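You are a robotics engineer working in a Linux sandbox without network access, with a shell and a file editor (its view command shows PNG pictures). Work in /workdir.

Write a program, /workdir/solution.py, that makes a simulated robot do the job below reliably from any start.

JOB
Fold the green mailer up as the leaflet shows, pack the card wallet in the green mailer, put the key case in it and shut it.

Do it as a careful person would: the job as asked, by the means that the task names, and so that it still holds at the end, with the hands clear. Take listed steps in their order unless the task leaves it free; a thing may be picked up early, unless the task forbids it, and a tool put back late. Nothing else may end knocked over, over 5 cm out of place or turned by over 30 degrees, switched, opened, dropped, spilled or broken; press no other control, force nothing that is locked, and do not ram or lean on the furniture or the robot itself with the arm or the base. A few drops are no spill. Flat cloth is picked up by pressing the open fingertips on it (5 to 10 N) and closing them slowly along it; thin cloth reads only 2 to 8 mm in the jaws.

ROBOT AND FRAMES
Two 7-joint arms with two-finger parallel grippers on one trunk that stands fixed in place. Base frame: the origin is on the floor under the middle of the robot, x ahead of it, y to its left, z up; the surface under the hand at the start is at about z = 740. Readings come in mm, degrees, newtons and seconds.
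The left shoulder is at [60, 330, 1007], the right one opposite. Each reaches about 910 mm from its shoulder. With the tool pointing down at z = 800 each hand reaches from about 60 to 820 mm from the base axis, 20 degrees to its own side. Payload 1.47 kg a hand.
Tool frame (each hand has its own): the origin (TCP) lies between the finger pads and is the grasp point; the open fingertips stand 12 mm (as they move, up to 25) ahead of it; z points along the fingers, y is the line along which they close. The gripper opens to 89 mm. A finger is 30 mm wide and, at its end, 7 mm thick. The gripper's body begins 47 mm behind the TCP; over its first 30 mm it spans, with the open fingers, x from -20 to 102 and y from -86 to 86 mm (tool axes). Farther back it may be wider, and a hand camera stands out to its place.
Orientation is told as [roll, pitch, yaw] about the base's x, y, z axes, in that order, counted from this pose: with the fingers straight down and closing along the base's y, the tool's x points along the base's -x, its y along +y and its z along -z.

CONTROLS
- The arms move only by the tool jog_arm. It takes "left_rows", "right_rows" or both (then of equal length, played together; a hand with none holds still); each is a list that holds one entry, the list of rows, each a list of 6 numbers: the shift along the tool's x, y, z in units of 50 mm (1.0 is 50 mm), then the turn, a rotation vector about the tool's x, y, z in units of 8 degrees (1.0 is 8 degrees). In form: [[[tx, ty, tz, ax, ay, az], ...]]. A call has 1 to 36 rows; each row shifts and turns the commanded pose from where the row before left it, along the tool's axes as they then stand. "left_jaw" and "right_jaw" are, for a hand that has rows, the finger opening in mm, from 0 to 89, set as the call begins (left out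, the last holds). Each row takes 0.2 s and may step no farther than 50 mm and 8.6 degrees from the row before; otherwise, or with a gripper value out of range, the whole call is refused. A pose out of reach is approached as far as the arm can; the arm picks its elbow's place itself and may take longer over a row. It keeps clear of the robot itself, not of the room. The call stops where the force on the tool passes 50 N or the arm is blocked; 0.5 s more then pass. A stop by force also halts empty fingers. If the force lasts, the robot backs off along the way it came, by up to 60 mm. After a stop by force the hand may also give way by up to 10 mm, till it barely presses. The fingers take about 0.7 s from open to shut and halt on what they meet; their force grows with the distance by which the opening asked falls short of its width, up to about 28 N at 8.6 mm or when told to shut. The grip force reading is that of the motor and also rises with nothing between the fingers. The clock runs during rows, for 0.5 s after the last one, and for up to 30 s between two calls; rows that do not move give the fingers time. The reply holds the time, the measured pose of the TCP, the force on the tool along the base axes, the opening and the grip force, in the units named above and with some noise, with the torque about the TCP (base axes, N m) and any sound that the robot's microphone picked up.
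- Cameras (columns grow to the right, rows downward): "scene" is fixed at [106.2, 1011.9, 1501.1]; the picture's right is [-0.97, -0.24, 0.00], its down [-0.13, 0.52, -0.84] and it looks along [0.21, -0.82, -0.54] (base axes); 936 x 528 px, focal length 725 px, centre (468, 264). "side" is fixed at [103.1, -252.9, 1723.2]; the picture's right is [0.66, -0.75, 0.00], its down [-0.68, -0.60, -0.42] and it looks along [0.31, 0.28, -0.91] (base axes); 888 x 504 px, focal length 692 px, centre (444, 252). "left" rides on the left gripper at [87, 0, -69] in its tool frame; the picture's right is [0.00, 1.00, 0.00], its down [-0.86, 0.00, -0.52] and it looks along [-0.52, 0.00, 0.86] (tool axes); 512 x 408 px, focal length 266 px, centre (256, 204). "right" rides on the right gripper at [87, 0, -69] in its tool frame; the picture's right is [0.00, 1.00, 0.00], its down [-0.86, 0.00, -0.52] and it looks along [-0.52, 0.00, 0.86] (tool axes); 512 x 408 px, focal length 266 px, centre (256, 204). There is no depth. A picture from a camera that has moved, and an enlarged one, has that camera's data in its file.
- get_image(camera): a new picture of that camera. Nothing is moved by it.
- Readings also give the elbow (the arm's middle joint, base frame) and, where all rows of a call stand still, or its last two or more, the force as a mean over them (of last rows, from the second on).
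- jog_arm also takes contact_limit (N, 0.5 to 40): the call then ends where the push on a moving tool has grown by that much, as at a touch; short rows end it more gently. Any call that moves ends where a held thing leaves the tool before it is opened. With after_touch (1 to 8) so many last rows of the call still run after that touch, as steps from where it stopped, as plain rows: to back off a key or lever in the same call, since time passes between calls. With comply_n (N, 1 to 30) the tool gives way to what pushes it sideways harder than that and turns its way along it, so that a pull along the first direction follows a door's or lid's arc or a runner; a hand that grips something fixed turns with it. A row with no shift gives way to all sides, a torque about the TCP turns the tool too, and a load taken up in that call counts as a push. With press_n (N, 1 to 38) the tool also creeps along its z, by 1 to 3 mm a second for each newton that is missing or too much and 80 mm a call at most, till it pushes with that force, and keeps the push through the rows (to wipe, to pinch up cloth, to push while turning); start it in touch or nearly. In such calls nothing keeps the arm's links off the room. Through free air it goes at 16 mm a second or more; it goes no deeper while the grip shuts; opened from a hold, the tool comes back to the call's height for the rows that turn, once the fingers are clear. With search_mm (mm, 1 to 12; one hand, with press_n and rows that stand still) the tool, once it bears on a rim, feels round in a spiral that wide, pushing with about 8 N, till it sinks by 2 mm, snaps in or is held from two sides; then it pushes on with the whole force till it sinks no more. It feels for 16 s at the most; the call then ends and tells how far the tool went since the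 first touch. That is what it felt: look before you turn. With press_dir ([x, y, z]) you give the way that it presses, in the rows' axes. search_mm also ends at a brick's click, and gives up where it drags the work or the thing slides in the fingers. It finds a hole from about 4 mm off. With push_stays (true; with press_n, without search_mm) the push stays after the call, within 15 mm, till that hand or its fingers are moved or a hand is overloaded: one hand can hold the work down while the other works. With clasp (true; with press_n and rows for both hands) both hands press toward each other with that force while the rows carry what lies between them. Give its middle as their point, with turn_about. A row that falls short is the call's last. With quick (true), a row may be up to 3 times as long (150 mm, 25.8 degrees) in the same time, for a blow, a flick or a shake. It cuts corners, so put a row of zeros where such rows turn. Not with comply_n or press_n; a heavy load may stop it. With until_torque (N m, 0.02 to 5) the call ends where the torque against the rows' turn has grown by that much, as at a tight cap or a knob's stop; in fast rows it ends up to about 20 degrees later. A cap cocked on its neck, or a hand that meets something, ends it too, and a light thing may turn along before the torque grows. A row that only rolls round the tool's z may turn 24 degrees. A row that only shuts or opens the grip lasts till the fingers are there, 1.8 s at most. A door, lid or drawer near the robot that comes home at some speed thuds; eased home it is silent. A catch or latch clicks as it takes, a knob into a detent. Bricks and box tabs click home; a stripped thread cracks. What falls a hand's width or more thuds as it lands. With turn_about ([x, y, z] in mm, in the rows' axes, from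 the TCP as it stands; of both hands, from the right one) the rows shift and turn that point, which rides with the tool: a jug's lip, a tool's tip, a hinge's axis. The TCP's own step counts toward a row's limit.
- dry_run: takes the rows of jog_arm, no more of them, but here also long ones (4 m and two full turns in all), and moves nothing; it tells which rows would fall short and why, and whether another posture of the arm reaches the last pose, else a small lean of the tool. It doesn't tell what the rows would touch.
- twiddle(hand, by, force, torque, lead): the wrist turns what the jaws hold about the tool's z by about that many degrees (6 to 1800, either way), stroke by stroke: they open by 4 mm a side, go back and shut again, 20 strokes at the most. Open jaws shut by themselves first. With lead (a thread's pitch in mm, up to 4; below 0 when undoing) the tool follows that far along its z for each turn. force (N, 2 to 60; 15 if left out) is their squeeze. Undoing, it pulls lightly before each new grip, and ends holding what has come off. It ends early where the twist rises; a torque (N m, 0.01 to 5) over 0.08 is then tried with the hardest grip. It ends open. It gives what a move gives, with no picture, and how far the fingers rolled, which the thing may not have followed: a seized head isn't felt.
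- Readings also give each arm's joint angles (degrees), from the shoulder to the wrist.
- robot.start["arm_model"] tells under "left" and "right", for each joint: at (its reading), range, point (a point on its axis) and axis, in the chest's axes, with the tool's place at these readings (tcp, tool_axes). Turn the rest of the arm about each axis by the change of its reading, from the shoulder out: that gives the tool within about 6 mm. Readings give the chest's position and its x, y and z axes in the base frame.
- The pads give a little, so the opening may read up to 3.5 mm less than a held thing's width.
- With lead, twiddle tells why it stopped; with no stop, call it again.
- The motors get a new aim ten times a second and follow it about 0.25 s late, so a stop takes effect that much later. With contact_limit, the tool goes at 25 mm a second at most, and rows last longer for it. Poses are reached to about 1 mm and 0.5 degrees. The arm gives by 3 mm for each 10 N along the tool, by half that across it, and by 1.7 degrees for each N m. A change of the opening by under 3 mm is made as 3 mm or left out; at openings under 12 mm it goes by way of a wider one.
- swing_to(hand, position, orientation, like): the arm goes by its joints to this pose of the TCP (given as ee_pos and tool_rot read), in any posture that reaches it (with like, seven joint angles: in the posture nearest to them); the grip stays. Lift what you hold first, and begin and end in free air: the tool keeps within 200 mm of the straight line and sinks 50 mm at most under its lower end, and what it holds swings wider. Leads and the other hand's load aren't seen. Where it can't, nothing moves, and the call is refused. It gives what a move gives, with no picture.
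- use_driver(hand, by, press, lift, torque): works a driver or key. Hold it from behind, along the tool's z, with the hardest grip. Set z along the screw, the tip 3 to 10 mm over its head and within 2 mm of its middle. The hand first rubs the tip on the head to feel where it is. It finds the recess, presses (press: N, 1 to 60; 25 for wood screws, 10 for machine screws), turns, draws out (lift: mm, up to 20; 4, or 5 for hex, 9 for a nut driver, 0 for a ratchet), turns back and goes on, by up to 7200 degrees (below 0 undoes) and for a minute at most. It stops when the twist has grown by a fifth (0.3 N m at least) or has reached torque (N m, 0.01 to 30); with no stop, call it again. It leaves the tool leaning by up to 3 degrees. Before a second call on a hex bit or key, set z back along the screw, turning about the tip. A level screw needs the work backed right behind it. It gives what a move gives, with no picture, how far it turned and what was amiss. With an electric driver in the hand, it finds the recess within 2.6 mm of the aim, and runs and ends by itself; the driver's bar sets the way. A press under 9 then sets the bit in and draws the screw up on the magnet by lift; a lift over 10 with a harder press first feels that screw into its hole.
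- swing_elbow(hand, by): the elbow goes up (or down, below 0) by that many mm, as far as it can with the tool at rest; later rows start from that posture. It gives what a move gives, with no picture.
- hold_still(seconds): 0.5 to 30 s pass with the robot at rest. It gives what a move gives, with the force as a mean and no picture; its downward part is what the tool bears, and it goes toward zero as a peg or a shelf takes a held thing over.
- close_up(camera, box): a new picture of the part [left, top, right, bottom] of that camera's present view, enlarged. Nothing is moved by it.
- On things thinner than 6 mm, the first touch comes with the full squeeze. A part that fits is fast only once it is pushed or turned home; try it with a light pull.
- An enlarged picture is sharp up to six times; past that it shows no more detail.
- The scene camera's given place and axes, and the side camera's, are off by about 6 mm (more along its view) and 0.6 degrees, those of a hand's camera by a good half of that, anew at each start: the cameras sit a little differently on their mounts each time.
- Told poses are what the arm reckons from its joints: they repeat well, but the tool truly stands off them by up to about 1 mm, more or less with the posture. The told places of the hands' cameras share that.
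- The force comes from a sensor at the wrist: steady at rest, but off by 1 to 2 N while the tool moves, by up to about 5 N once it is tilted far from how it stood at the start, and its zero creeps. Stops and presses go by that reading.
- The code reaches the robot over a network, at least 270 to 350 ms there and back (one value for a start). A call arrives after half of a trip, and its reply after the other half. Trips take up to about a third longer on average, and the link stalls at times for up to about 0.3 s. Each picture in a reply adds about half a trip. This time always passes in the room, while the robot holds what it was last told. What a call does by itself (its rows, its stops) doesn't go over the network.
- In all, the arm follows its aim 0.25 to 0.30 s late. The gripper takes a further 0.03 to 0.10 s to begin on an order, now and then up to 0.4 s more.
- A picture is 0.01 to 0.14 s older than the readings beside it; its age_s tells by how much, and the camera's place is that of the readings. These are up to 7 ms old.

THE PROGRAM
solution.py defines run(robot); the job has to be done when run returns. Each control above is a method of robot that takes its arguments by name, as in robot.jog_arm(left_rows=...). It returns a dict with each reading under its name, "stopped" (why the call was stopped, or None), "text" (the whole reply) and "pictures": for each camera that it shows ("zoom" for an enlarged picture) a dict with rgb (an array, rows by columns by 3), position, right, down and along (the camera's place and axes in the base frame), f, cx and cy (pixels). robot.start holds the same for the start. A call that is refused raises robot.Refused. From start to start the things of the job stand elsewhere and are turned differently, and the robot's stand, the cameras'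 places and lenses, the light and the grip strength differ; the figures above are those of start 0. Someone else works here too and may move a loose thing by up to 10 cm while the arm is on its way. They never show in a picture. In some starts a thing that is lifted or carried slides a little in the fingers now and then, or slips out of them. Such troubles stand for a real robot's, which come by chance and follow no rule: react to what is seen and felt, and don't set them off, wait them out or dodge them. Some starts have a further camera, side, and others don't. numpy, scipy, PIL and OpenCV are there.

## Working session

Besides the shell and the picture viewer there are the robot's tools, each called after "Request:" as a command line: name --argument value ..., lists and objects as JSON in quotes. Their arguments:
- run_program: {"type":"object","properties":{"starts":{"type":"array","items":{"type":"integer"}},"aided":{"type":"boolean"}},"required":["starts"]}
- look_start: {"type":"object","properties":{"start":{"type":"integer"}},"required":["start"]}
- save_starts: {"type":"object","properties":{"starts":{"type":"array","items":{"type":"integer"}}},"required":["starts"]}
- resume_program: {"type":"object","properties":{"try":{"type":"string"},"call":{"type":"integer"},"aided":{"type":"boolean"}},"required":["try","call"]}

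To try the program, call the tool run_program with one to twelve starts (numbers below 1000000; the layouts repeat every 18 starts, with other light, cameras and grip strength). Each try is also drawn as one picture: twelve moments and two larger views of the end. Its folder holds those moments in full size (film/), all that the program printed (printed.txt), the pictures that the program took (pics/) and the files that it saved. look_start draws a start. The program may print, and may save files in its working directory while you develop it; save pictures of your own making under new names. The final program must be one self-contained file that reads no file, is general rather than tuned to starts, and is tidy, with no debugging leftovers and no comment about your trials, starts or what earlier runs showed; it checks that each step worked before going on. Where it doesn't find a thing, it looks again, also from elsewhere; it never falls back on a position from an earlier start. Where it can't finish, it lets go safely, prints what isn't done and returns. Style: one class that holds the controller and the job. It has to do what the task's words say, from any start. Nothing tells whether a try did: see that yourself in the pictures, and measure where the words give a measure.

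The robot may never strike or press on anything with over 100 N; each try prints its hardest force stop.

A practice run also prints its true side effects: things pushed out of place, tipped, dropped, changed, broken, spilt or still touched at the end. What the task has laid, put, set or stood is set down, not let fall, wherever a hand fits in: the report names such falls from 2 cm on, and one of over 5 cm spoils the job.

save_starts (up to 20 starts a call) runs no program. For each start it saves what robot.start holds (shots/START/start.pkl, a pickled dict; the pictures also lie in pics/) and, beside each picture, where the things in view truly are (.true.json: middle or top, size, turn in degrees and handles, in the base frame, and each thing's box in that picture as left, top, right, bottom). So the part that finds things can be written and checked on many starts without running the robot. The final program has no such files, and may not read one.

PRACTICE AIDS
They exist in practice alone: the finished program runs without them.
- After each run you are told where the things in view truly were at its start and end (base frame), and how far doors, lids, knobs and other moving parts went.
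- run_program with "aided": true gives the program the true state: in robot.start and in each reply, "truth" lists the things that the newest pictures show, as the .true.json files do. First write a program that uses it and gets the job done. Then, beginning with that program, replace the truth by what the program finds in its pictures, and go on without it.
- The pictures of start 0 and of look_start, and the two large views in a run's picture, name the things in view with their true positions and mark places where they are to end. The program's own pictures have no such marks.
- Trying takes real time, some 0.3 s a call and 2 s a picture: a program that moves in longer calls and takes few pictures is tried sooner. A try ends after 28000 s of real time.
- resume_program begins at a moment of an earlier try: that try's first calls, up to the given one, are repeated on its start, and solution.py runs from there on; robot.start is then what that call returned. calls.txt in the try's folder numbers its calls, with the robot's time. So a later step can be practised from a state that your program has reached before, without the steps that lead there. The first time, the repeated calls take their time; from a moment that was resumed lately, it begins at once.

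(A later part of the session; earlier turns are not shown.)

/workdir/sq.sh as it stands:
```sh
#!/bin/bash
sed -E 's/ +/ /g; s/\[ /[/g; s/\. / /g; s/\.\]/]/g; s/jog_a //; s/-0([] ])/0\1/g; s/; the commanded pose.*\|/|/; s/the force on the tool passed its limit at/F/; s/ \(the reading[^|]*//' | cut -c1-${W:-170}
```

Request:
run_program --starts '[19,20,24,25,30,33,36]' --aided true

```text
start 19: the program ran to its end; ended at 978 s after 359 calls; force stops 0; side effects: none; picture: runs/057_start19/film.png
truly, at the start (base frame, mm): green mailer middle [362.0, -48.0, 741.0], turned -117.0 degrees; card wallet middle [584.0, 105.0, 748.0], turned 68.0 degrees; green mailer inside top [366.0, -50.0, 743.0], turned -117.0 degrees; key case middle [422.0, -352.0, 748.0], turned 87.0 degrees; green mailer right lid wing middle [464.0, -213.0, 741.0], turned to 0.0 degrees (shut 90.0, open 0.0); green mailer left inner wall middle [446.0, 116.0, 741.0], turned to 0.0 degrees (shut 90.0, open 0.0); green mailer left wall top middle [431.0, 88.0, 741.0], turned to 0.0 degrees (shut 90.0, open 0.0); green mailer right back ear middle [385.0, -184.0, 741.0], turned to 0.0 degrees (shut 90.0, open 0.0); green mailer left outer wall middle [417.0, 59.0, 741.0], turned to -0.0 degrees (shut 90.0, open 0.0); thread reel middle [510.0, 265.0, 764.0], turned -90.0 degrees; green mailer tuck flap middle [578.0, -158.0, 741.0], turned to -0.0 degrees (shut 90.0, open 0.0); green mailer lid middle [509.0, -123.0, 741.0], turned to -0.0 degrees (shut 90.0, open 0.0); green mailer left front ear middle [340.0, 88.0, 741.0], turned to -0.0 degrees (shut 90.0, open 0.0); green mailer left back ear middle [485.0, 14.0, 741.0], turned to 0.0 degrees (shut 90.0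, open 0.0); leather jaw cover middle [415.0, 275.0, 751.0], turned -102.0 degrees; green mailer back wall middle [436.0, -86.0, 741.0], turned to -0.0 degrees (shut 90.0, open 0.0)
truly, at the end (base frame, mm): green mailer middle [415.0, -6.0, 741.0], turned -90.0 degrees; card wallet middle [586.0, 104.0, 748.0], turned 68.0 degrees; green mailer inside top [419.0, -6.0, 743.0], turned -90.0 degrees; key case middle [422.0, -352.0, 748.0], turned 87.0 degrees; green mailer right lid wing middle [506.0, -107.0, 838.0], turned to -10.2 degrees (shut 90.0, open 0.0); green mailer left lid wing middle [509.0, 93.0, 836.0], turned to -18.7 degrees (shut 90.0, open 0.0); green mailer tuck flap middle [552.0, -6.0, 901.0], turned to 1.0 degrees (shut 90.0, open 0.0); green mailer right wall top middle [415.0, -94.0, 799.0], turned to 91.2 degrees (shut 90.0, open 0.0); green mailer left wall top middle [415.0, 82.0, 800.0], turned to 88.3 degrees (shut 90.0, open 0.0); green mailer lid middle [503.0, -6.0, 840.0], turned to -38.4 degrees (shut 90.0, open 0.0); green mailer right outer wall middle [415.0, -97.0, 771.0], turned to 89.5 degrees (shut 90.0, open 0.0); green mailer left outer wall middle [415.0, 85.0, 771.0], turned to 89.5 degrees (shut 90.0, open 0.0); green mailer right inner wall middle [415.0, -90.0, 771.0], turned to 88.1 degrees (shut 90.0, open 0.0); green mailer left inner wall middle [415.0, 78.0, 771.0], turned to 91.4 degrees (shut 90.0, open 0.0); green mailer right back ear middle [445.0, -94.0, 769.0], turned to 89.5 degrees (shut 90.0, open 0.0); green mailer left back ear middle [446.0, 81.0, 769.0], turned to 89.5 degrees (shut 90.0, open 0.0)
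truly, parts that move: green mailer right lid wing turns from 90 (shut) to 0 (open) degrees: 0 at the start, -10.2 to 14 on the way, -10.2 at the end; green mailer left inner wall turns from 90 (shut) to 0 (open) degrees: 0 at the start, 0 to 107.9 on the way, 91.4 at the end; green mailer left wall top turns from 90 (shut) to 0 (open) degrees: 0 at the start, -0.3 to 99.3 on the way, 88.3 at the end; green mailer right back ear turns from 90 (shut) to 0 (open) degrees: 0 at the start, -46.4 to 148 on the way, 89.5 at the end; green mailer left outer wall turns from 90 (shut) to 0 (open) degrees: -0 at the start, -0 to 90.5 on the way, 89.5 at the end; green mailer tuck flap turns from 90 (shut) to 0 (open) degrees: -0 at the start, -0 to 1.4 on the way, 1 at the end; green mailer lid turns from 90 (shut) to 0 (open) degrees: -0 at the start, -65 to 39.8 on the way, -38.4 at the end; green mailer left front ear turns from 90 (shut) to 0 (open) degrees: -0 at the start, -28.9 to 152.7 on the way, 89.5 at the end
while trying to pack the card wallet: out of reach
on the way up: out of reach
while trying to pack the card wallet: out of reach
on the way up: out of reach
while trying to pack the card wallet: out of reach
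on the way up: out of reach
while trying to pack the card wallet: out of reach
on the way up: out of reach
could not pack the card wallet; not done: packing the card wallet and the key case, shutting the mailer

start 20: the program ran to its end; ended at 1309 s after 486 calls; force stops 0; side effects: none; picture: runs/057_start20/film.png
truly, at the start (base frame, mm): green mailer middle [367.0, 10.0, 741.0], turned -123.0 degrees; card wallet middle [290.0, 297.0, 748.0], turned -24.0 degrees; green mailer inside top [371.0, 8.0, 743.0], turned -123.0 degrees; key case middle [307.0, -258.0, 748.0], turned 104.0 degrees; green mailer right lid wing middle [452.0, -164.0, 741.0], turned to 0.0 degrees (shut 90.0, open 0.0); green mailer left inner wall middle [467.0, 165.0, 741.0], turned to 0.0 degrees (shut 90.0, open 0.0); green mailer left wall top middle [450.0, 138.0, 741.0], turned to 0.0 degrees (shut 90.0, open 0.0); green mailer left outer wall middle [432.0, 111.0, 741.0], turned to -0.0 degrees (shut 90.0, open 0.0); green mailer left front ear middle [359.0, 148.0, 741.0], turned to -0.0 degrees (shut 90.0, open 0.0); green mailer right back ear middle [376.0, -127.0, 741.0], turned to 0.0 degrees (shut 90.0, open 0.0); green mailer lid middle [506.0, -78.0, 741.0], turned to -0.0 degrees (shut 90.0, open 0.0); green mailer tuck flap middle [571.0, -120.0, 741.0], turned to -0.0 degrees (shut 90.0, open 0.0); green mailer left back ear middle [496.0, 60.0, 741.0], turned to 0.0 degrees (shut 90.0, open 0.0); green mailer back wall middle [438.0, -35.0, 741.0], turned to -0.0 degrees (shut 90.0, open 0.0); thread reel middle [510.0, 365.0, 764.0], turned -90.0 degrees; leather jaw cover middle [415.0, 375.0, 751.0], turned -102.0 degrees
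truly, at the end (base frame, mm): green mailer middle [443.0, -2.0, 741.0], turned -92.0 degrees; card wallet middle [442.0, 0.0, 751.0], turned -3.0 degrees; green mailer inside top [447.0, -3.0, 743.0], turned -92.0 degrees; key case middle [443.0, -4.0, 767.0], turned -2.0 degrees; green mailer left wall top middle [446.0, 85.0, 799.0], turned to 91.6 degrees (shut 90.0, open 0.0); green mailer right wall top middle [439.0, -90.0, 800.0], turned to 89.0 degrees (shut 90.0, open 0.0); green mailer left lid wing middle [447.0, 77.0, 776.0], turned to 91.0 degrees (shut 90.0, open 0.0); green mailer right lid wing middle [440.0, -82.0, 776.0], turned to 90.8 degrees (shut 90.0, open 0.0); green mailer left outer wall middle [446.0, 89.0, 771.0], turned to 89.5 degrees (shut 90.0, open 0.0); green mailer right outer wall middle [439.0, -93.0, 771.0], turned to 89.5 degrees (shut 90.0, open 0.0); green mailer left inner wall middle [446.0, 81.0, 771.0], turned to 87.7 degrees (shut 90.0, open 0.0); green mailer right inner wall middle [440.0, -86.0, 771.0], turned to 90.3 degrees (shut 90.0, open 0.0); green mailer right back ear middle [469.0, -91.0, 769.0], turned to 89.5 degrees (shut 90.0, open 0.0); green mailer left front ear middle [416.0, 86.0, 769.0], turned to 89.5 degrees (shut 90.0, open 0.0); green mailer left back ear middle [476.0, 84.0, 769.0], turned to 89.5 degrees (shut 90.0, open 0.0); green mailer right front ear middle [409.0, -89.0, 769.0], turned to 89.5 degrees (shut 90.0, open 0.0)
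truly, parts that move: green mailer right lid wing turns from 90 (shut) to 0 (open) degrees: 0 at the start, -9.1 to 153 on the way, 90.8 at the end; green mailer left inner wall turns from 90 (shut) to 0 (open) degrees: 0 at the start, 0 to 109.7 on the way, 87.7 at the end; green mailer left wall top turns from 90 (shut) to 0 (open) degrees: 0 at the start, -0.3 to 96.9 on the way, 91.6 at the end; green mailer left outer wall turns from 90 (shut) to 0 (open) degrees: -0 at the start, -0 to 90.4 on the way, 89.5 at the end; green mailer left front ear turns from 90 (shut) to 0 (open) degrees: -0 at the start, -38.8 to 155.3 on the way, 89.5 at the end; green mailer right back ear turns from 90 (shut) to 0 (open) degrees: 0 at the start, -41.5 to 149.2 on the way, 89.5 at the end; green mailer lid turns from 90 (shut) to 0 (open) degrees: -0 at the start, -63.8 to 91.2 on the way, 91.2 at the end; green mailer tuck flap turns from 90 (shut) to 0 (open) degrees: -0 at the start, -0 to 115.4 on the way, 88.3 at the end
while trying to pack the card wallet: out of reach
while trying to pack the card wallet: out of reach
while trying to pack the card wallet: out of reach
done: the mailer is folded, packed and shut

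start 24: the program ran to its end; ended at 1409 s after 516 calls; force stops 0; side effects: none; picture: runs/057_start24/film.png
truly, at the start (base frame, mm): green mailer middle [318.0, -7.0, 741.0], turned -86.0 degrees; card wallet middle [538.0, 250.0, 748.0], turned -118.0 degrees; green mailer inside top [322.0, -7.0, 743.0], turned -86.0 degrees; key case middle [476.0, -215.0, 748.0], turned 104.0 degrees; green mailer right lid wing middle [489.0, -97.0, 741.0], turned to 0.0 degrees (shut 90.0, open 0.0); green mailer right back ear middle [406.0, -113.0, 741.0], turned to 0.0 degrees (shut 90.0, open 0.0); green mailer left back ear middle [392.0, 109.0, 741.0], turned to 0.0 degrees (shut 90.0, open 0.0); green mailer right inner wall middle [330.0, -191.0, 741.0], turned to 0.0 degrees (shut 90.0, open 0.0); green mailer left lid wing middle [476.0, 104.0, 741.0], turned to 0.0 degrees (shut 90.0, open 0.0); green mailer right wall top middle [328.0, -159.0, 741.0], turned to 0.0 degrees (shut 90.0, open 0.0); green mailer left inner wall middle [306.0, 177.0, 741.0], turned to 0.0 degrees (shut 90.0, open 0.0); green mailer left wall top middle [308.0, 145.0, 741.0], turned to 0.0 degrees (shut 90.0, open 0.0); green mailer left outer wall middle [310.0, 113.0, 741.0], turned to -0.0 degrees (shut 90.0, open 0.0); green mailer right outer wall middle [325.0, -127.0, 741.0], turned to -0.0 degrees (shut 90.0, open 0.0); mailer leaflet middle [740.0, -72.0, 873.0], turned -102.0 degrees; thread reel middle [510.0, 365.0, 764.0], turned -90.0 degrees
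truly, at the end (base frame, mm): green mailer middle [446.0, 19.0, 741.0], turned -89.0 degrees; card wallet middle [448.0, 16.0, 751.0], turned 1.0 degrees; green mailer inside top [450.0, 19.0, 743.0], turned -89.0 degrees; key case middle [446.0, 17.0, 767.0], turned 3.0 degrees; green mailer right wall top middle [448.0, -69.0, 800.0], turned to 77.3 degrees (shut 90.0, open 0.0); green mailer left wall top middle [444.0, 107.0, 800.0], turned to 89.2 degrees (shut 90.0, open 0.0); green mailer left lid wing middle [444.0, 99.0, 776.0], turned to 89.3 degrees (shut 90.0, open 0.0); green mailer right lid wing middle [448.0, -61.0, 776.0], turned to 89.7 degrees (shut 90.0, open 0.0); green mailer left outer wall middle [443.0, 110.0, 771.0], turned to 89.5 degrees (shut 90.0, open 0.0); green mailer right inner wall middle [448.0, -65.0, 773.0], turned to 101.8 degrees (shut 90.0, open 0.0); green mailer right outer wall middle [448.0, -72.0, 771.0], turned to 89.7 degrees (shut 90.0, open 0.0); green mailer left inner wall middle [444.0, 103.0, 771.0], turned to 90.1 degrees (shut 90.0, open 0.0); green mailer left back ear middle [473.0, 107.0, 769.0], turned to 89.5 degrees (shut 90.0, open 0.0); green mailer right back ear middle [478.0, -68.0, 769.0], turned to 89.5 degrees (shut 90.0, open 0.0); green mailer right front ear middle [417.0, -69.0, 770.0], turned to 89.5 degrees (shut 90.0, open 0.0); green mailer left front ear middle [413.0, 106.0, 770.0], turned to 89.5 degrees (shut 90.0, open 0.0)
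truly, parts that move: green mailer right lid wing turns from 90 (shut) to 0 (open) degrees: 0 at the start, -1.5 to 151.4 on the way, 89.7 at the end; green mailer right back ear turns from 90 (shut) to 0 (open) degrees: 0 at the start, -29.1 to 148.9 on the way, 89.5 at the end; green mailer left back ear turns from 90 (shut) to 0 (open) degrees: 0 at the start, -29.1 to 149.9 on the way, 89.5 at the end; green mailer right inner wall turns from 90 (shut) to 0 (open) degrees: 0 at the start, 0 to 110.9 on the way, 101.8 at the end; green mailer left lid wing turns from 90 (shut) to 0 (open) degrees: 0 at the start, -26 to 150.3 on the way, 89.3 at the end; green mailer right wall top turns from 90 (shut) to 0 (open) degrees: 0 at the start, -0.3 to 97.7 on the way, 77.3 at the end; green mailer left inner wall turns from 90 (shut) to 0 (open) degrees: 0 at the start, 0 to 109.7 on the way, 90.1 at the end; green mailer left wall top turns from 90 (shut) to 0 (open) degrees: 0 at the start, 0 to 92.4 on the way, 89.2 at the end
the right wall stands, but not both of its tabs were heard to click
done: the mailer is folded, packed and shut

start 25: the program ran to its end; ended at 1565 s after 535 calls; force stops 0; side effects: none; picture: runs/057_start25/film.png
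truly, at the start (base frame, mm): green mailer middle [451.0, -2.0, 741.0], turned -68.0 degrees; card wallet middle [558.0, 241.0, 748.0], turned -172.0 degrees; green mailer inside top [455.0, -1.0, 743.0], turned -68.0 degrees; key case middle [622.0, -242.0, 748.0], turned 48.0 degrees; wedge middle [430.0, 618.0, 775.0], turned -90.0 degrees; needle case middle [430.0, 668.0, 778.0], turned -90.0 degrees; reel pin middle [430.0, 716.0, 785.0], turned -90.0 degrees; pin rack middle [430.0, 690.0, 752.0], turned -90.0 degrees; leather washer middle [478.0, 535.0, 757.0], turned -90.0 degrees; beeswax block middle [480.0, 463.0, 752.0], turned -102.0 degrees; draw bar middle [408.0, 435.0, 747.0], turned -90.0 degrees; stitching pony base middle [585.0, 605.0, 761.0], turned -90.0 degrees; pin knob middle [480.0, 390.0, 749.0], turned 90.0 degrees; leather jaw cover middle [565.0, 390.0, 751.0], turned -82.0 degrees; pin knob middle [480.0, 328.0, 749.0], turned 90.0 degrees
truly, at the end (base frame, mm): green mailer middle [447.0, -6.0, 741.0], turned -87.0 degrees; card wallet middle [444.0, -3.0, 751.0], turned -177.0 degrees; green mailer inside top [451.0, -6.0, 743.0], turned -87.0 degrees; key case middle [450.0, -7.0, 767.0], turned -176.0 degrees; green mailer right wall top middle [452.0, -94.0, 800.0], turned to 87.8 degrees (shut 90.0, open 0.0); green mailer left wall top middle [443.0, 81.0, 800.0], turned to 89.0 degrees (shut 90.0, open 0.0); green mailer right lid wing middle [452.0, -85.0, 776.0], turned to 91.9 degrees (shut 90.0, open 0.0); green mailer left lid wing middle [444.0, 73.0, 776.0], turned to 89.5 degrees (shut 90.0, open 0.0); green mailer right outer wall middle [452.0, -97.0, 771.0], turned to 89.5 degrees (shut 90.0, open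 0.0); green mailer left outer wall middle [443.0, 84.0, 771.0], turned to 89.5 degrees (shut 90.0, open 0.0); green mailer right inner wall middle [452.0, -90.0, 771.0], turned to 91.5 degrees (shut 90.0, open 0.0); green mailer left inner wall middle [443.0, 77.0, 771.0], turned to 90.3 degrees (shut 90.0, open 0.0); green mailer left back ear middle [473.0, 83.0, 769.0], turned to 89.5 degrees (shut 90.0, open 0.0); green mailer right front ear middle [421.0, -95.0, 769.0], turned to 89.5 degrees (shut 90.0, open 0.0); green mailer right back ear middle [481.0, -92.0, 769.0], turned to 89.5 degrees (shut 90.0, open 0.0); green mailer left front ear middle [412.0, 80.0, 769.0], turned to 89.5 degrees (shut 90.0, open 0.0)
truly, parts that move: green mailer left lid wing turns from 90 (shut) to 0 (open) degrees: 0 at the start, -22.7 to 150.5 on the way, 89.5 at the end; green mailer lid turns from 90 (shut) to 0 (open) degrees: -0 at the start, -58.2 to 91.2 on the way, 91.2 at the end; green mailer left back ear turns from 90 (shut) to 0 (open) degrees: 0 at the start, -28 to 146.8 on the way, 89.5 at the end; green mailer tuck flap turns from 90 (shut) to 0 (open) degrees: -0 at the start, -0 to 112.7 on the way, 88.3 at the end; green mailer back wall turns from 90 (shut) to 0 (open) degrees: -0 at the start, -0 to 147 on the way, 91.3 at the end; green mailer left outer wall turns from 90 (shut) to 0 (open) degrees: -0 at the start, -0 to 90.4 on the way, 89.5 at the end; green mailer left wall top turns from 90 (shut) to 0 (open) degrees: 0 at the start, 0 to 99.4 on the way, 89 at the end; green mailer right lid wing turns from 90 (shut) to 0 (open) degrees: 0 at the start, -1.5 to 154.4 on the way, 91.9 at the end
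done: the mailer is folded, packed and shut

start 30: the program ran to its end; ended at 1240 s after 435 calls; force stops 0; side effects: none; picture: runs/057_start30/film.png
truly, at the start (base frame, mm): green mailer middle [315.0, -13.0, 741.0], turned -109.0 degrees; card wallet middle [462.0, 236.0, 748.0], turned -93.0 degrees; green mailer inside top [319.0, -14.0, 743.0], turned -109.0 degrees; key case middle [316.0, -259.0, 748.0], turned 99.0 degrees; green mailer left inner wall middle [374.0, 162.0, 741.0], turned to 0.0 degrees (shut 90.0, open 0.0); green mailer left wall top middle [364.0, 132.0, 741.0], turned to 0.0 degrees (shut 90.0, open 0.0); green mailer left back ear middle [428.0, 66.0, 741.0], turned to 0.0 degrees (shut 90.0, open 0.0); green mailer left outer wall middle [354.0, 101.0, 741.0], turned to -0.0 degrees (shut 90.0, open 0.0); green mailer right lid wing middle [439.0, -161.0, 741.0], turned to 0.0 degrees (shut 90.0, open 0.0); green mailer right back ear middle [357.0, -144.0, 741.0], turned to 0.0 degrees (shut 90.0, open 0.0); green mailer left lid wing middle [504.0, 30.0, 741.0], turned to 0.0 degrees (shut 90.0, open 0.0); green mailer lid middle [471.0, -66.0, 741.0], turned to -0.0 degrees (shut 90.0, open 0.0); green mailer back wall middle [394.0, -39.0, 741.0], turned to -0.0 degrees (shut 90.0, open 0.0); green mailer left front ear middle [273.0, 119.0, 741.0], turned to -0.0 degrees (shut 90.0, open 0.0); green mailer tuck flap middle [544.0, -90.0, 741.0], turned to -0.0 degrees (shut 90.0, open 0.0); green mailer right outer wall middle [277.0, -127.0, 741.0], turned to -0.0 degrees (shut 90.0, open 0.0)
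truly, at the end (base frame, mm): green mailer middle [449.0, -20.0, 741.0], turned -93.0 degrees; card wallet middle [450.0, -17.0, 751.0], turned 176.0 degrees; green mailer inside top [453.0, -20.0, 743.0], turned -93.0 degrees; key case middle [449.0, -23.0, 767.0], turned -3.0 degrees; green mailer left wall top middle [454.0, 68.0, 799.0], turned to 91.7 degrees (shut 90.0, open 0.0); green mailer right wall top middle [444.0, -108.0, 800.0], turned to 88.8 degrees (shut 90.0, open 0.0); green mailer left lid wing middle [454.0, 58.0, 776.0], turned to 92.4 degrees (shut 90.0, open 0.0); green mailer right lid wing middle [445.0, -99.0, 776.0], turned to 91.0 degrees (shut 90.0, open 0.0); green mailer left outer wall middle [454.0, 71.0, 771.0], turned to 89.5 degrees (shut 90.0, open 0.0); green mailer right outer wall middle [444.0, -111.0, 771.0], turned to 89.5 degrees (shut 90.0, open 0.0); green mailer left inner wall middle [454.0, 64.0, 771.0], turned to 87.6 degrees (shut 90.0, open 0.0); green mailer right inner wall middle [444.0, -104.0, 771.0], turned to 90.5 degrees (shut 90.0, open 0.0); green mailer left front ear middle [423.0, 69.0, 769.0], turned to 89.5 degrees (shut 90.0, open 0.0); green mailer right back ear middle [474.0, -109.0, 769.0], turned to 89.5 degrees (shut 90.0, open 0.0); green mailer left back ear middle [483.0, 66.0, 769.0], turned to 89.5 degrees (shut 90.0, open 0.0); green mailer lid middle [449.0, -20.0, 797.0], turned to 91.2 degrees (shut 90.0, open 0.0)
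truly, parts that move: green mailer left inner wall turns from 90 (shut) to 0 (open) degrees: 0 at the start, 0 to 109.7 on the way, 87.6 at the end; green mailer left wall top turns from 90 (shut) to 0 (open) degrees: 0 at the start, -0.4 to 94 on the way, 91.7 at the end; green mailer left back ear turns from 90 (shut) to 0 (open) degrees: 0 at the start, -32.3 to 150.9 on the way, 89.5 at the end; green mailer left outer wall turns from 90 (shut) to 0 (open) degrees: -0 at the start, -0 to 90.4 on the way, 89.5 at the end; green mailer right lid wing turns from 90 (shut) to 0 (open) degrees: 0 at the start, -1.5 to 153 on the way, 91 at the end; green mailer right back ear turns from 90 (shut) to 0 (open) degrees: 0 at the start, -32.3 to 150.1 on the way, 89.5 at the end; green mailer left lid wing turns from 90 (shut) to 0 (open) degrees: 0 at the start, -27.3 to 155.6 on the way, 92.4 at the end; green mailer lid turns from 90 (shut) to 0 (open) degrees: -0 at the start, -60.3 to 91.2 on the way, 91.2 at the end
done: the mailer is folded, packed and shut

start 33: the program ran to its end; ended at 1292 s after 439 calls; force stops 0; side effects: none; picture: runs/057_start33/film.png
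truly, at the start (base frame, mm): green mailer middle [319.0, -57.0, 741.0], turned -72.0 degrees; card wallet middle [446.0, 218.0, 748.0], turned -164.0 degrees; green mailer inside top [323.0, -56.0, 743.0], turned -72.0 degrees; key case middle [332.0, -326.0, 748.0], turned 24.0 degrees; green mailer left lid wing middle [446.0, 89.0, 741.0], turned to 0.0 degrees (shut 90.0, open 0.0); green mailer left back ear middle [363.0, 73.0, 741.0], turned to 0.0 degrees (shut 90.0, open 0.0); green mailer lid middle [476.0, -7.0, 741.0], turned to -0.0 degrees (shut 90.0, open 0.0); green mailer tuck flap middle [550.0, 16.0, 741.0], turned to -0.0 degrees (shut 90.0, open 0.0); green mailer back wall middle [399.0, -32.0, 741.0], turned to -0.0 degrees (shut 90.0, open 0.0); green mailer left outer wall middle [283.0, 57.0, 741.0], turned to -0.0 degrees (shut 90.0, open 0.0); green mailer left wall top middle [273.0, 88.0, 741.0], turned to 0.0 degrees (shut 90.0, open 0.0); green mailer left inner wall middle [263.0, 118.0, 741.0], turned to 0.0 degrees (shut 90.0, open 0.0); thread reel middle [510.0, 315.0, 764.0], turned -90.0 degrees; green mailer right inner wall middle [375.0, -233.0, 741.0], turned to 0.0 degrees (shut 90.0, open 0.0); green mailer right wall top middle [366.0, -202.0, 741.0], turned to 0.0 degrees (shut 90.0, open 0.0); green mailer right lid wing middle [507.0, -103.0, 741.0], turned to 0.0 degrees (shut 90.0, open 0.0)
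truly, at the end (base frame, mm): green mailer middle [457.0, -55.0, 741.0], turned -85.0 degrees; card wallet middle [455.0, -52.0, 751.0], turned -176.0 degrees; green mailer inside top [461.0, -54.0, 743.0], turned -85.0 degrees; key case middle [459.0, -55.0, 767.0], turned -173.0 degrees; green mailer left wall top middle [450.0, 33.0, 800.0], turned to 88.7 degrees (shut 90.0, open 0.0); green mailer right wall top middle [464.0, -142.0, 800.0], turned to 88.5 degrees (shut 90.0, open 0.0); green mailer left lid wing middle [451.0, 24.0, 776.0], turned to 91.7 degrees (shut 90.0, open 0.0); green mailer right lid wing middle [464.0, -134.0, 776.0], turned to 91.0 degrees (shut 90.0, open 0.0); green mailer left outer wall middle [449.0, 36.0, 771.0], turned to 89.5 degrees (shut 90.0, open 0.0); green mailer right outer wall middle [465.0, -145.0, 771.0], turned to 89.5 degrees (shut 90.0, open 0.0); green mailer left inner wall middle [450.0, 29.0, 771.0], turned to 90.5 degrees (shut 90.0, open 0.0); green mailer right inner wall middle [464.0, -138.0, 771.0], turned to 90.8 degrees (shut 90.0, open 0.0); green mailer left back ear middle [479.0, 35.0, 769.0], turned to 89.5 degrees (shut 90.0, open 0.0); green mailer right front ear middle [434.0, -145.0, 769.0], turned to 89.5 degrees (shut 90.0, open 0.0); green mailer right back ear middle [494.0, -140.0, 769.0], turned to 89.5 degrees (shut 90.0, open 0.0); green mailer left front ear middle [419.0, 30.0, 769.0], turned to 89.5 degrees (shut 90.0, open 0.0)
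truly, parts that move: green mailer left lid wing turns from 90 (shut) to 0 (open) degrees: 0 at the start, -25.2 to 154 on the way, 91.7 at the end; green mailer left back ear turns from 90 (shut) to 0 (open) degrees: 0 at the start, -34.3 to 149.8 on the way, 89.5 at the end; green mailer lid turns from 90 (shut) to 0 (open) degrees: -0 at the start, -60.2 to 91.2 on the way, 91.2 at the end; green mailer tuck flap turns from 90 (shut) to 0 (open) degrees: -0 at the start, -0 to 116.4 on the way, 88.3 at the end; green mailer back wall turns from 90 (shut) to 0 (open) degrees: -0 at the start, -0 to 148.4 on the way, 91.3 at the end; green mailer left outer wall turns from 90 (shut) to 0 (open) degrees: -0 at the start, -0 to 90.4 on the way, 89.5 at the end; green mailer left wall top turns from 90 (shut) to 0 (open) degrees: 0 at the start, 0 to 99.4 on the way, 88.7 at the end; green mailer left inner wall turns from 90 (shut) to 0 (open) degrees: 0 at the start, 0 to 109.2 on the way, 90.5 at the end
done: the mailer is folded, packed and shut

start 36: the program ran to its end; ended at 1267 s after 435 calls; force stops 0; side effects: none; picture: runs/057_start36/film.png
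truly, at the start (base frame, mm): green mailer middle [333.0, -56.0, 741.0], turned -60.0 degrees; card wallet middle [410.0, 237.0, 748.0], turned 119.0 degrees; green mailer inside top [337.0, -54.0, 743.0], turned -60.0 degrees; key case middle [569.0, -315.0, 748.0], turned -119.0 degrees; green mailer left lid wing middle [426.0, 114.0, 741.0], turned to 0.0 degrees (shut 90.0, open 0.0); green mailer left back ear middle [349.0, 81.0, 741.0], turned to 0.0 degrees (shut 90.0, open 0.0); green mailer lid middle [476.0, 26.0, 741.0], turned to -0.0 degrees (shut 90.0, open 0.0); green mailer tuck flap middle [543.0, 65.0, 741.0], turned to -0.0 degrees (shut 90.0, open 0.0); thread reel middle [510.0, 315.0, 764.0], turned -90.0 degrees; green mailer back wall middle [405.0, -14.0, 741.0], turned to -0.0 degrees (shut 90.0, open 0.0); leather jaw cover middle [415.0, 325.0, 751.0], turned -102.0 degrees; green mailer right inner wall middle [425.0, -215.0, 741.0], turned to 0.0 degrees (shut 90.0, open 0.0); green mailer left outer wall middle [274.0, 49.0, 741.0], turned to -0.0 degrees (shut 90.0, open 0.0); green mailer right wall top middle [409.0, -188.0, 741.0], turned to 0.0 degrees (shut 90.0, open 0.0); green mailer left wall top middle [257.0, 77.0, 741.0], turned to 0.0 degrees (shut 90.0, open 0.0); green mailer right outer wall middle [393.0, -160.0, 741.0], turned to -0.0 degrees (shut 90.0, open 0.0)
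truly, at the end (base frame, mm): green mailer middle [454.0, -23.0, 741.0], turned -90.0 degrees; card wallet middle [455.0, -23.0, 751.0], turned -1.0 degrees; green mailer inside top [458.0, -23.0, 743.0], turned -90.0 degrees; key case middle [456.0, -24.0, 767.0], turned -1.0 degrees; green mailer left wall top middle [454.0, 65.0, 799.0], turned to 90.8 degrees (shut 90.0, open 0.0); green mailer right wall top middle [454.0, -111.0, 799.0], turned to 91.0 degrees (shut 90.0, open 0.0); green mailer left lid wing middle [454.0, 56.0, 776.0], turned to 90.7 degrees (shut 90.0, open 0.0); green mailer right lid wing middle [455.0, -102.0, 776.0], turned to 90.6 degrees (shut 90.0, open 0.0); green mailer left outer wall middle [454.0, 68.0, 771.0], turned to 89.5 degrees (shut 90.0, open 0.0); green mailer right outer wall middle [454.0, -114.0, 771.0], turned to 89.5 degrees (shut 90.0, open 0.0); green mailer left inner wall middle [454.0, 61.0, 771.0], turned to 88.5 degrees (shut 90.0, open 0.0); green mailer right inner wall middle [454.0, -107.0, 771.0], turned to 88.3 degrees (shut 90.0, open 0.0); green mailer left back ear middle [483.0, 65.0, 769.0], turned to 89.5 degrees (shut 90.0, open 0.0); green mailer right back ear middle [484.0, -111.0, 769.0], turned to 89.5 degrees (shut 90.0, open 0.0); green mailer left front ear middle [423.0, 65.0, 769.0], turned to 89.5 degrees (shut 90.0, open 0.0); green mailer right front ear middle [423.0, -111.0, 769.0], turned to 89.5 degrees (shut 90.0, open 0.0)
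truly, parts that move: green mailer left lid wing turns from 90 (shut) to 0 (open) degrees: 0 at the start, -25 to 152.7 on the way, 90.7 at the end; green mailer left back ear turns from 90 (shut) to 0 (open) degrees: 0 at the start, -44.9 to 150.7 on the way, 89.5 at the end; green mailer lid turns from 90 (shut) to 0 (open) degrees: -0 at the start, -64.3 to 91.2 on the way, 91.2 at the end; green mailer tuck flap turns from 90 (shut) to 0 (open) degrees: -0 at the start, -0.1 to 118.2 on the way, 88.3 at the end; green mailer back wall turns from 90 (shut) to 0 (open) degrees: -0 at the start, -0 to 150.9 on the way, 91.3 at the end; green mailer right inner wall turns from 90 (shut) to 0 (open) degrees: 0 at the start, 0 to 107.6 on the way, 88.3 at the end; green mailer left outer wall turns from 90 (shut) to 0 (open) degrees: -0 at the start, -0 to 90.4 on the way, 89.5 at the end; green mailer right wall top turns from 90 (shut) to 0 (open) degrees: 0 at the start, -0.3 to 97.7 on the way, 91 at the end
done: the mailer is folded, packed and shut
```

```bash
cd /workdir
cp job.py job_057.py; for s in 19 20 24 25 30 33 36; do echo "--- $s"; grep -E "^##" runs/057_start$s/log.txt | awk '{print $2}' | uniq -c | awk '{printf "%s%s ", $2, ($1>1?"x"$1:"")}'; echo; grep -E "SWIVEL|STOP|out of reach|PRINT|REFUSED" runs/057_start$s/log.txt | grep -v "held thing" | W=190 ./sq.sh | cut -c1-190 | head -14; done
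```

```text
--- 19
lift_front crease_front lift_lid raise_back sweep_back crease_back slide fold_earx4 roll_side click_side roll_side click_side strokex4 
303 t878 r[312.3 440.5 251.9]F[0 1 0]w78 TXT right hand out of reach, approached as far as the arm can: row 3 (row 3: joint 1 at its end (1 is at the shoulder); short by 12.0 mm and 0.0 degr
PRINT while trying to pack the card wallet: out of reach
304 t880 r[311.7 440.6 257.8]F[0 1 -1]w78 TXT right hand out of reach, approached as far as the arm can: row 1 (row 1: joint 1 at its end (1 is at the shoulder); short by 30.0 mm and 0.0 deg
PRINT on the way up: out of reach
319 t907 r[312.6 440.6 251.7]F[0 1 -1]w78 TXT right hand out of reach, approached as far as the arm can: row 3 (row 3: joint 1 at its end (1 is at the shoulder); short by 12.0 mm and 0.0 deg
PRINT while trying to pack the card wallet: out of reach
320 t908 r[311 440.3 256.5]F[0 1 0]w78 TXT right hand out of reach, approached as far as the arm can: row 1 (row 1: joint 1 at its end (1 is at the shoulder); short by 30.0 mm and 0.0 degree
PRINT on the way up: out of reach
332 t933 r[312.7 441 251.5]F[0 1 0]w78 TXT right hand out of reach, approached as far as the arm can: row 3 (row 3: joint 1 at its end (1 is at the shoulder); short by 11.0 mm and 0.0 degree
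PRINT while trying to pack the card wallet: out of reach
333 t934 r[311.3 440 257.7]F[0 1 0]w78 TXT right hand out of reach, approached as far as the arm can: row 1 (row 1: joint 1 at its end (1 is at the shoulder); short by 30.0 mm and 0.0 degree
PRINT on the way up: out of reach
348 t961 r[313.5 440.1 252.1]F[0 1 0]w78 TXT right hand out of reach, approached as far as the arm can: row 3 (row 3: joint 1 at its end (1 is at the shoulder); short by 10.0 mm and 0.0 degr
PRINT while trying to pack the card wallet: out of reach
--- 20
lift_front crease_front lift_lid raise_back sweep_back crease_back slide fold_earx4 roll_side click_side roll_side click_side strokex5 stand_lid fold_wingx2 fold_tuck shut_lid 
 SWIVEL 12 left [-19 4 41 101 6 106 -10] -> [-5 3 26 101 7 106 -10] pred [-19 4 41 101 6 106 -10]
304 t834 l[-154.3 295.3 49.9]F[0 0 0]w78 TXT left hand out of reach, approached as far as the arm can: row 1 (row 1: the arm would meet the robot's body; short by 8.0 mm and 0.0 degrees) |
PRINT while trying to pack the card wallet: out of reach
 SWIVEL 319 left [-108 85 105 168 -74 88 -53] -> [-104 115 95 168 -90 116 -51] pred [-108 83 93 169 -85 84 -53]
319 t861 l[-155.5 296.8 31.2]F[0 0 0]w78 TXT left hand out of reach, approached as far as the arm can: row 3 (row 3: the arm would meet the robot's body; short by 9.0 mm and 0.0 degrees) |
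PRINT while trying to pack the card wallet: out of reach
334 t887 l[-154.7 297.2 50.1]F[0 0 0]w78 TXT left hand out of reach, approached as far as the arm can: row 1 (row 1: the arm would meet the robot's body; short by 8.0 mm and 0.0 degrees) |
PRINT while trying to pack the card wallet: out of reach
354 t930 l[-2.1 0.8 9.6]F[0 -1 0]w53 STOP stopped in row 13 (left hand): the force on the tool changed by as much as was asked; the |
375 t975 r[-1.2 -1.4 25.6]F[0 0 1]w42 STOP stopped in row 13 (right hand): the force on the tool changed by as much as was asked; the | box[-1 -3]0
PRINT done: the mailer is folded, packed and shut
--- 24
lift_frontx2 crease_front lift_lid raise_back sweep_back crease_back slide fold_earx4 roll_sidex2 click_sidex4 roll_side click_side strokex2 stand_lid fold_wingx2 fold_tuck shut_lid 
PRINT the right wall stands, but not both of its tabs were heard to click
385 t1033 l[0.2 -1.1 11.4]F[0 0 0]w52 STOP stopped in row 13 (left hand): the force on the tool changed by as much as was asked; the |
406 t1078 r[-0.9 1.1 26.6]F[0 0 1]w42 STOP stopped in row 13 (right hand): the force on the tool changed by as much as was asked; the |
PRINT done: the mailer is folded, packed and shut
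--- 25
lift_front crease_front stroke lift_lid raise_back sweep_back crease_back stroke slide fold_earx7 roll_side click_side roll_side click_side strokex2 stand_lid fold_wingx2 fold_tuck shut_lid 
62 t180 l[0.2 174.8 10.8]F[0 0 0]w53 STOP stopped in row 13 (left hand): the force on the tool changed by as much as was asked; the |
160 t459 l[202.7 184.2 4.1]F[0 0 0]w54 STOP stopped in row 13 (left hand): the force on the tool changed by as much as was asked; the |
401 t1164 l[-0.9 -0.4 10.8]F[-1 1 0]w53 STOP stopped in row 13 (left hand): the force on the tool changed by as much as was asked; the |
425 t1216 r[0.7 -0.8 28.4]F[-1 0 0]w42 STOP stopped in row 11 (right hand): the force on the tool changed by as much as was asked; the |
PRINT done: the mailer is folded, packed and shut
--- 30
lift_front crease_front lift_lid raise_back sweep_back crease_back slide fold_earx4 roll_side click_side roll_side click_side strokex2 stand_lid fold_wingx2 fold_tuck shut_lid 
304 t860 l[0.7 -0.4 12.7]F[0 0 0]w52 STOP stopped in row 12 (left hand): the force on the tool changed by as much as was asked; the |
325 t908 r[-0.4 0.8 25 ]F[-1 1 2]w42 STOP stopped in row 13 (right hand): the force on the tool changed by as much as was asked; the |
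PRINT done: the mailer is folded, packed and shut
--- 33
lift_front crease_front lift_lid raise_back sweep_back crease_back slide fold_earx4 roll_side click_side roll_side click_side strokex2 stand_lid fold_wingx2 fold_tuck shut_lid 
308 t925 l[-0.2 0.6 11.7]F[0 0 0]w52 STOP stopped in row 13 (left hand): the force on the tool changed by as much as was asked; the |
329 t980 r[-1.3 -0.8 25.4]F[0 0 1]w42 STOP stopped in row 13 (right hand): the force on the tool changed by as much as was asked; the | box[-4 -2]-2
PRINT done: the mailer is folded, packed and shut
--- 36
lift_front crease_front lift_lid raise_back sweep_back crease_back slide fold_earx4 roll_side click_side roll_side click_side strokex2 stand_lid fold_wingx2 fold_tuck shut_lid 
303 t876 l[1.3 0 12.1]F[0 1 0]w53 STOP stopped in row 13 (left hand): the force on the tool changed by as much as was asked; the |
325 t926 r[2 0.4 26.4]F[0 0 1]w42 STOP stopped in row 13 (right hand): the force on the tool changed by as much as was asked; the |
PRINT done: the mailer is folded, packed and shut
```

```bash
cd /workdir && grep -E "spot|^##.*stroke" runs/057_start19/log.txt | tail -22 | ./sq.sh; ls runs/057_start19/pics | tail -16 | grep png; echo; awk '/## +roll_side/{c++} c>=1' runs/057_start24/log.txt | grep -v "swing\|get_i\|close\|hold_\|MOVED\|spot" | head -75 | W=150 ./sq.sh
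```

```text
 spot card wallet right None None
 spot card wallet scene [871.2 -479 748 ] (array([285.2, -583 , 0 ]), np.float32(22.0))
## stroke ([-1], [90, -90], (90, -90))
 spot card wallet left None None
 spot card wallet right None None
 spot card wallet left None None
 spot card wallet right None None
 spot card wallet scene [871.2 -478.7 748 ] (array([285.2, -582.7, 0 ]), np.float32(22.0))
## stroke ([-1], [90, -90], (90, -90))
 spot card wallet left [503 -452.5 751 ] (array([-83 , -556.5, 3 ]), np.float32(20.8))
 spot card wallet left None None
 spot card wallet right None None
 spot card wallet scene [870.9 -479 748 ] (array([284.9, -583 , 0 ]), np.float32(22.0))
## stroke ([-1], [90, -90], (90, -90))
 spot card wallet left None None
 spot card wallet right None None
 spot card wallet left None None
 spot card wallet right None None
 spot card wallet scene [871.2 -478.6 748 ] (array([285.2, -582.6, 0 ]), np.float32(22.0))
## stroke ([-1], [90, -90], (90, -90))
 spot card wallet left None None
 spot card wallet right None None
394_right.png
395_scene.png
403_zoom.png
404_zoom.png
405_left.png
406_right.png
407_left.png
408_right.png

## roll_side ([-1],)
226 t680 l[1.2 -87.1 176.4]F[0 0 0]w44 |
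227 t682 l[1.3 -87.4 21 ]F[0 0 0]w44 |
228 t684 l[1.2 -87.5 20 ]F[0 0 0]w3 |
229 t686 l[2.5 -86.6 7.4]F[-3 -2 10]w3 | B89 F92
230 t688 l[1.9 -87.3 7.5]F[1 0 1]w3 |
231 t690 l[1.7 -87.3 7.2]F[0 0 0]w14 | B83 F88
232 t692 l[1.7 -87.3 7.5]F[0 0 0]w3 |
233 t694 l[1.9 -87.6 36.7]F[0 0 0]w3 | lo5 B78 F76
234 t697 r[-8.6 237.6 110.3]F[0 -1 0]w0 |
235 t700 r[-8.4 198.5 25.4]F[0 0 0]w0 | ro3
236 t704 l[2.9 -84.4 12.5]F[-2 1 12]w3 r[-8.7 190.6 31.4]F[0 0 0]w0 | ri7 rt8 lo1 ro20 B92 F87 box[3 3]-1
237 t708 r[-8.5 105.8 84.1]F[0 1 1]w0 | ri4 rt6 ro82 box[4 3]-1
238 t710 r[-7.3 122.4 67.7]F[0 0 0]w48 | box[4 2]-1
239 t716 r[-5.3 72.9 35.4]F[1 7 12]w53 | ri25 rt69 ro90 box[4 1]-1
240 t719 r[-4.5 71.9 18.4]F[3 8 11]w54 | ri27 box[4 -2]-1
241 t720 r[-5.2 76.1 17.9]F[4 4 6]w46 | ri33 rt72 box[4 -2]-1
242 t722 r[-5.6 77.9 18.2]F[3 0 6]w43 | rt73 box[4 -2]-1
243 t724 r[-6 79.8 18.9]F[3 -3 7]w40 | rt77 box[4 -2]-1
244 t726 r[-6.5 82.5 19.4]F[1 -4 9]w38 | ri28 rt81 box[4 -1]-1
245 t733 r[-6.3 83 19.3]F[1 -2 10]w38 | ri26 rt84 box[4 -1]-1
246 t740 r[-6.4 85 20.4]F[0 4 4]w34 | ri22 rt86 box[4 -1]-1
247 t742 r[-17.6 86.5 83.1]F[0 0 1]w31 STOP stopped in row 3 (right hand): the held thing left the tool| ri16 rt52 ro66 box[3 0]-1
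248 t743 r[-18.2 87.3 83.1]F[0 0 0]w31 | box[4 0]-1
249 t745 l[3.3 -86.3 11.1]F[0 0 0]w24 | B83 box[4 0]-1
250 t747 l[3.8 -160.5 275.1]F[1 0 0]w24 r[-19.4 159.7 276 ]F[0 0 0]w31 | rt50 ro51 box[4 -1]-1
== look @255: [430.7 19.9 0.2] err[-0.3 -2.1 0.2] F84/88 B82 L-31/-34 lfe92/90 lbe89 rfe91 rbe88 ro52 rt45/50 ri45/16 share0.58
## roll_side ([-1],)
258 t768 l[0.7 -86.4 176.7]F[0 0 0]w44 |
259 t770 l[0.6 -87.3 20.3]F[1 0 0]w44 |
260 t772 l[0.7 -87.3 19.7]F[1 0 0]w3 |
261 t775 l[2.9 -85.5 11.5]F[-7 -5 22]w3 | B92 F93
262 t776 l[2.8 -85.5 11 ]F[-1 -1 9]w3 |
263 t778 l[2.8 -85.5 10.9]F[0 0 1]w14 | B83 F88
264 t781 l[2.8 -85.5 11.1]F[0 0 0]w3 |
265 t783 l[1 -87.6 35.6]F[0 0 0]w3 |
266 t786 r[-7 236.9 109.7]F[0 0 0]w30 |
267 t789 r[-7.4 197.4 25.3]F[0 0 0]w30 |
268 t792 l[1.9 -85.9 11.1]F[-2 -1 10]w3 r[-6.9 190 31.9]F[0 0 0]w30 |
269 t796 r[-7.2 106 84 ]F[0 0 0]w30 | rt53 ro53
270 t798 r[-6 122.7 67.5]F[0 0 0]w48 | rt51 ro58
271 t805 r[-6.7 70.7 30.7]F[0 -1 1]w48 | ri34 rt95 ro90
272 t808 r[-6.9 68.1 13.7]F[0 0 2]w48 | ri44
273 t810 r[-6.5 73.4 13.7]F[0 0 0]w37 | ri52
274 t812 r[-7.1 77.2 14.3]F[0 -1 0]w28 | ri60
275 t813 r[-6.8 82 14.7]F[1 -2 1]w22 | ri79 rt86
276 t816 r[-7.1 85.7 15.5]F[0 -1 4]w14 | ri103 rt71
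277 t818 r[-7.3 87.4 15.4]F[-1 1 5]w9 | ri110
278 t820 r[-7.5 87.4 15.2]F[0 0 0]w24 |
279 t821 r[-17.3 86.2 83.4]F[0 0 0]w24 |
280 t824 l[2.6 -86.8 8.3]F[0 0 0]w24 |
281 t827 l[1.4 -160.1 272.4]F[0 0 0]w24 r[-16.7 161.2 275.7]F[0 0 0]w24 |
== look @286: [431.8 19.2 0.3] err[-0.2 -0.8 0.3] F87/92 B86 L-33 lfe92 lbe89 rfe91 rbe88 ro88/90 rt68/69 ri68/109 share0.75
## click_side ([-1],)
288 t842 r[-7.9 86.8 176.3]F[0 0 0]w0 |
289 t843 r[-7.1 87.2 70.1]F[0 0 0]w0 |
290 t847 r[-6.8 86.5 63.4]F[-8 6 24]w0 | B84
291 t848 r[-7.5 87.7 70.3]F[0 0 0]w0 |
292 t850 r[-8.8 159.6 275.6]F[0 0 0]w0 |
== look @297: [433.1 19.4 0.6] err[0.1 -0.6 0.6] F87/92 B86 L-36/-34 lfe92 lbe89 rfe91 rbe88 ro88/90 rt90/70 ri90/109 share0.70
## click_side ([-1],)
299 t861 r[-24.8 85.8 175.1]F[0 0 0]w0 |
300 t863 r[-23.8 85.9 69.7]F[0 -1 0]w0 |
301 t867 r[-23.5 85.2 63.6]F[-9 8 29]w0 |
302 t868 r[-24.9 85.3 69.7]F[0 0 0]w0 |
303 t870 r[-25.3 160.5 276.8]F[0 0 0]w0 |
== look @308: [433.3 19.5 0.6] err[0.3 -0.5 0.6] F87/92 B86 L-35/-34 lfe92 lbe89 rfe91 rbe88 ro88/90 rt90/70 ri90/109 share0.69
## click_side ([-1],)
310 t881 r[15.7 86.6 176.5]F[0 0 0]w0 |
311 t882 r[15.7 86.6 70.7]F[0 0 0]w0 |
312 t886 r[18 84.6 63.5]F[-6 5 27]w0 |
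313 t887 r[15.2 87.1 70.8]F[0 0 0]w0 |
314 t890 r[13.9 158.9 275.7]F[0 0 0]w0 |
== look @319: [435.2 21.2 0.7] err[0.2 -0.8 0.7] F87/92 B86/84 L-36/-34 lfe92 lbe89 rfe91 rbe88 ro88/90 rt90/70 ri90/108 share0.69
## click_side ([-1],)
```

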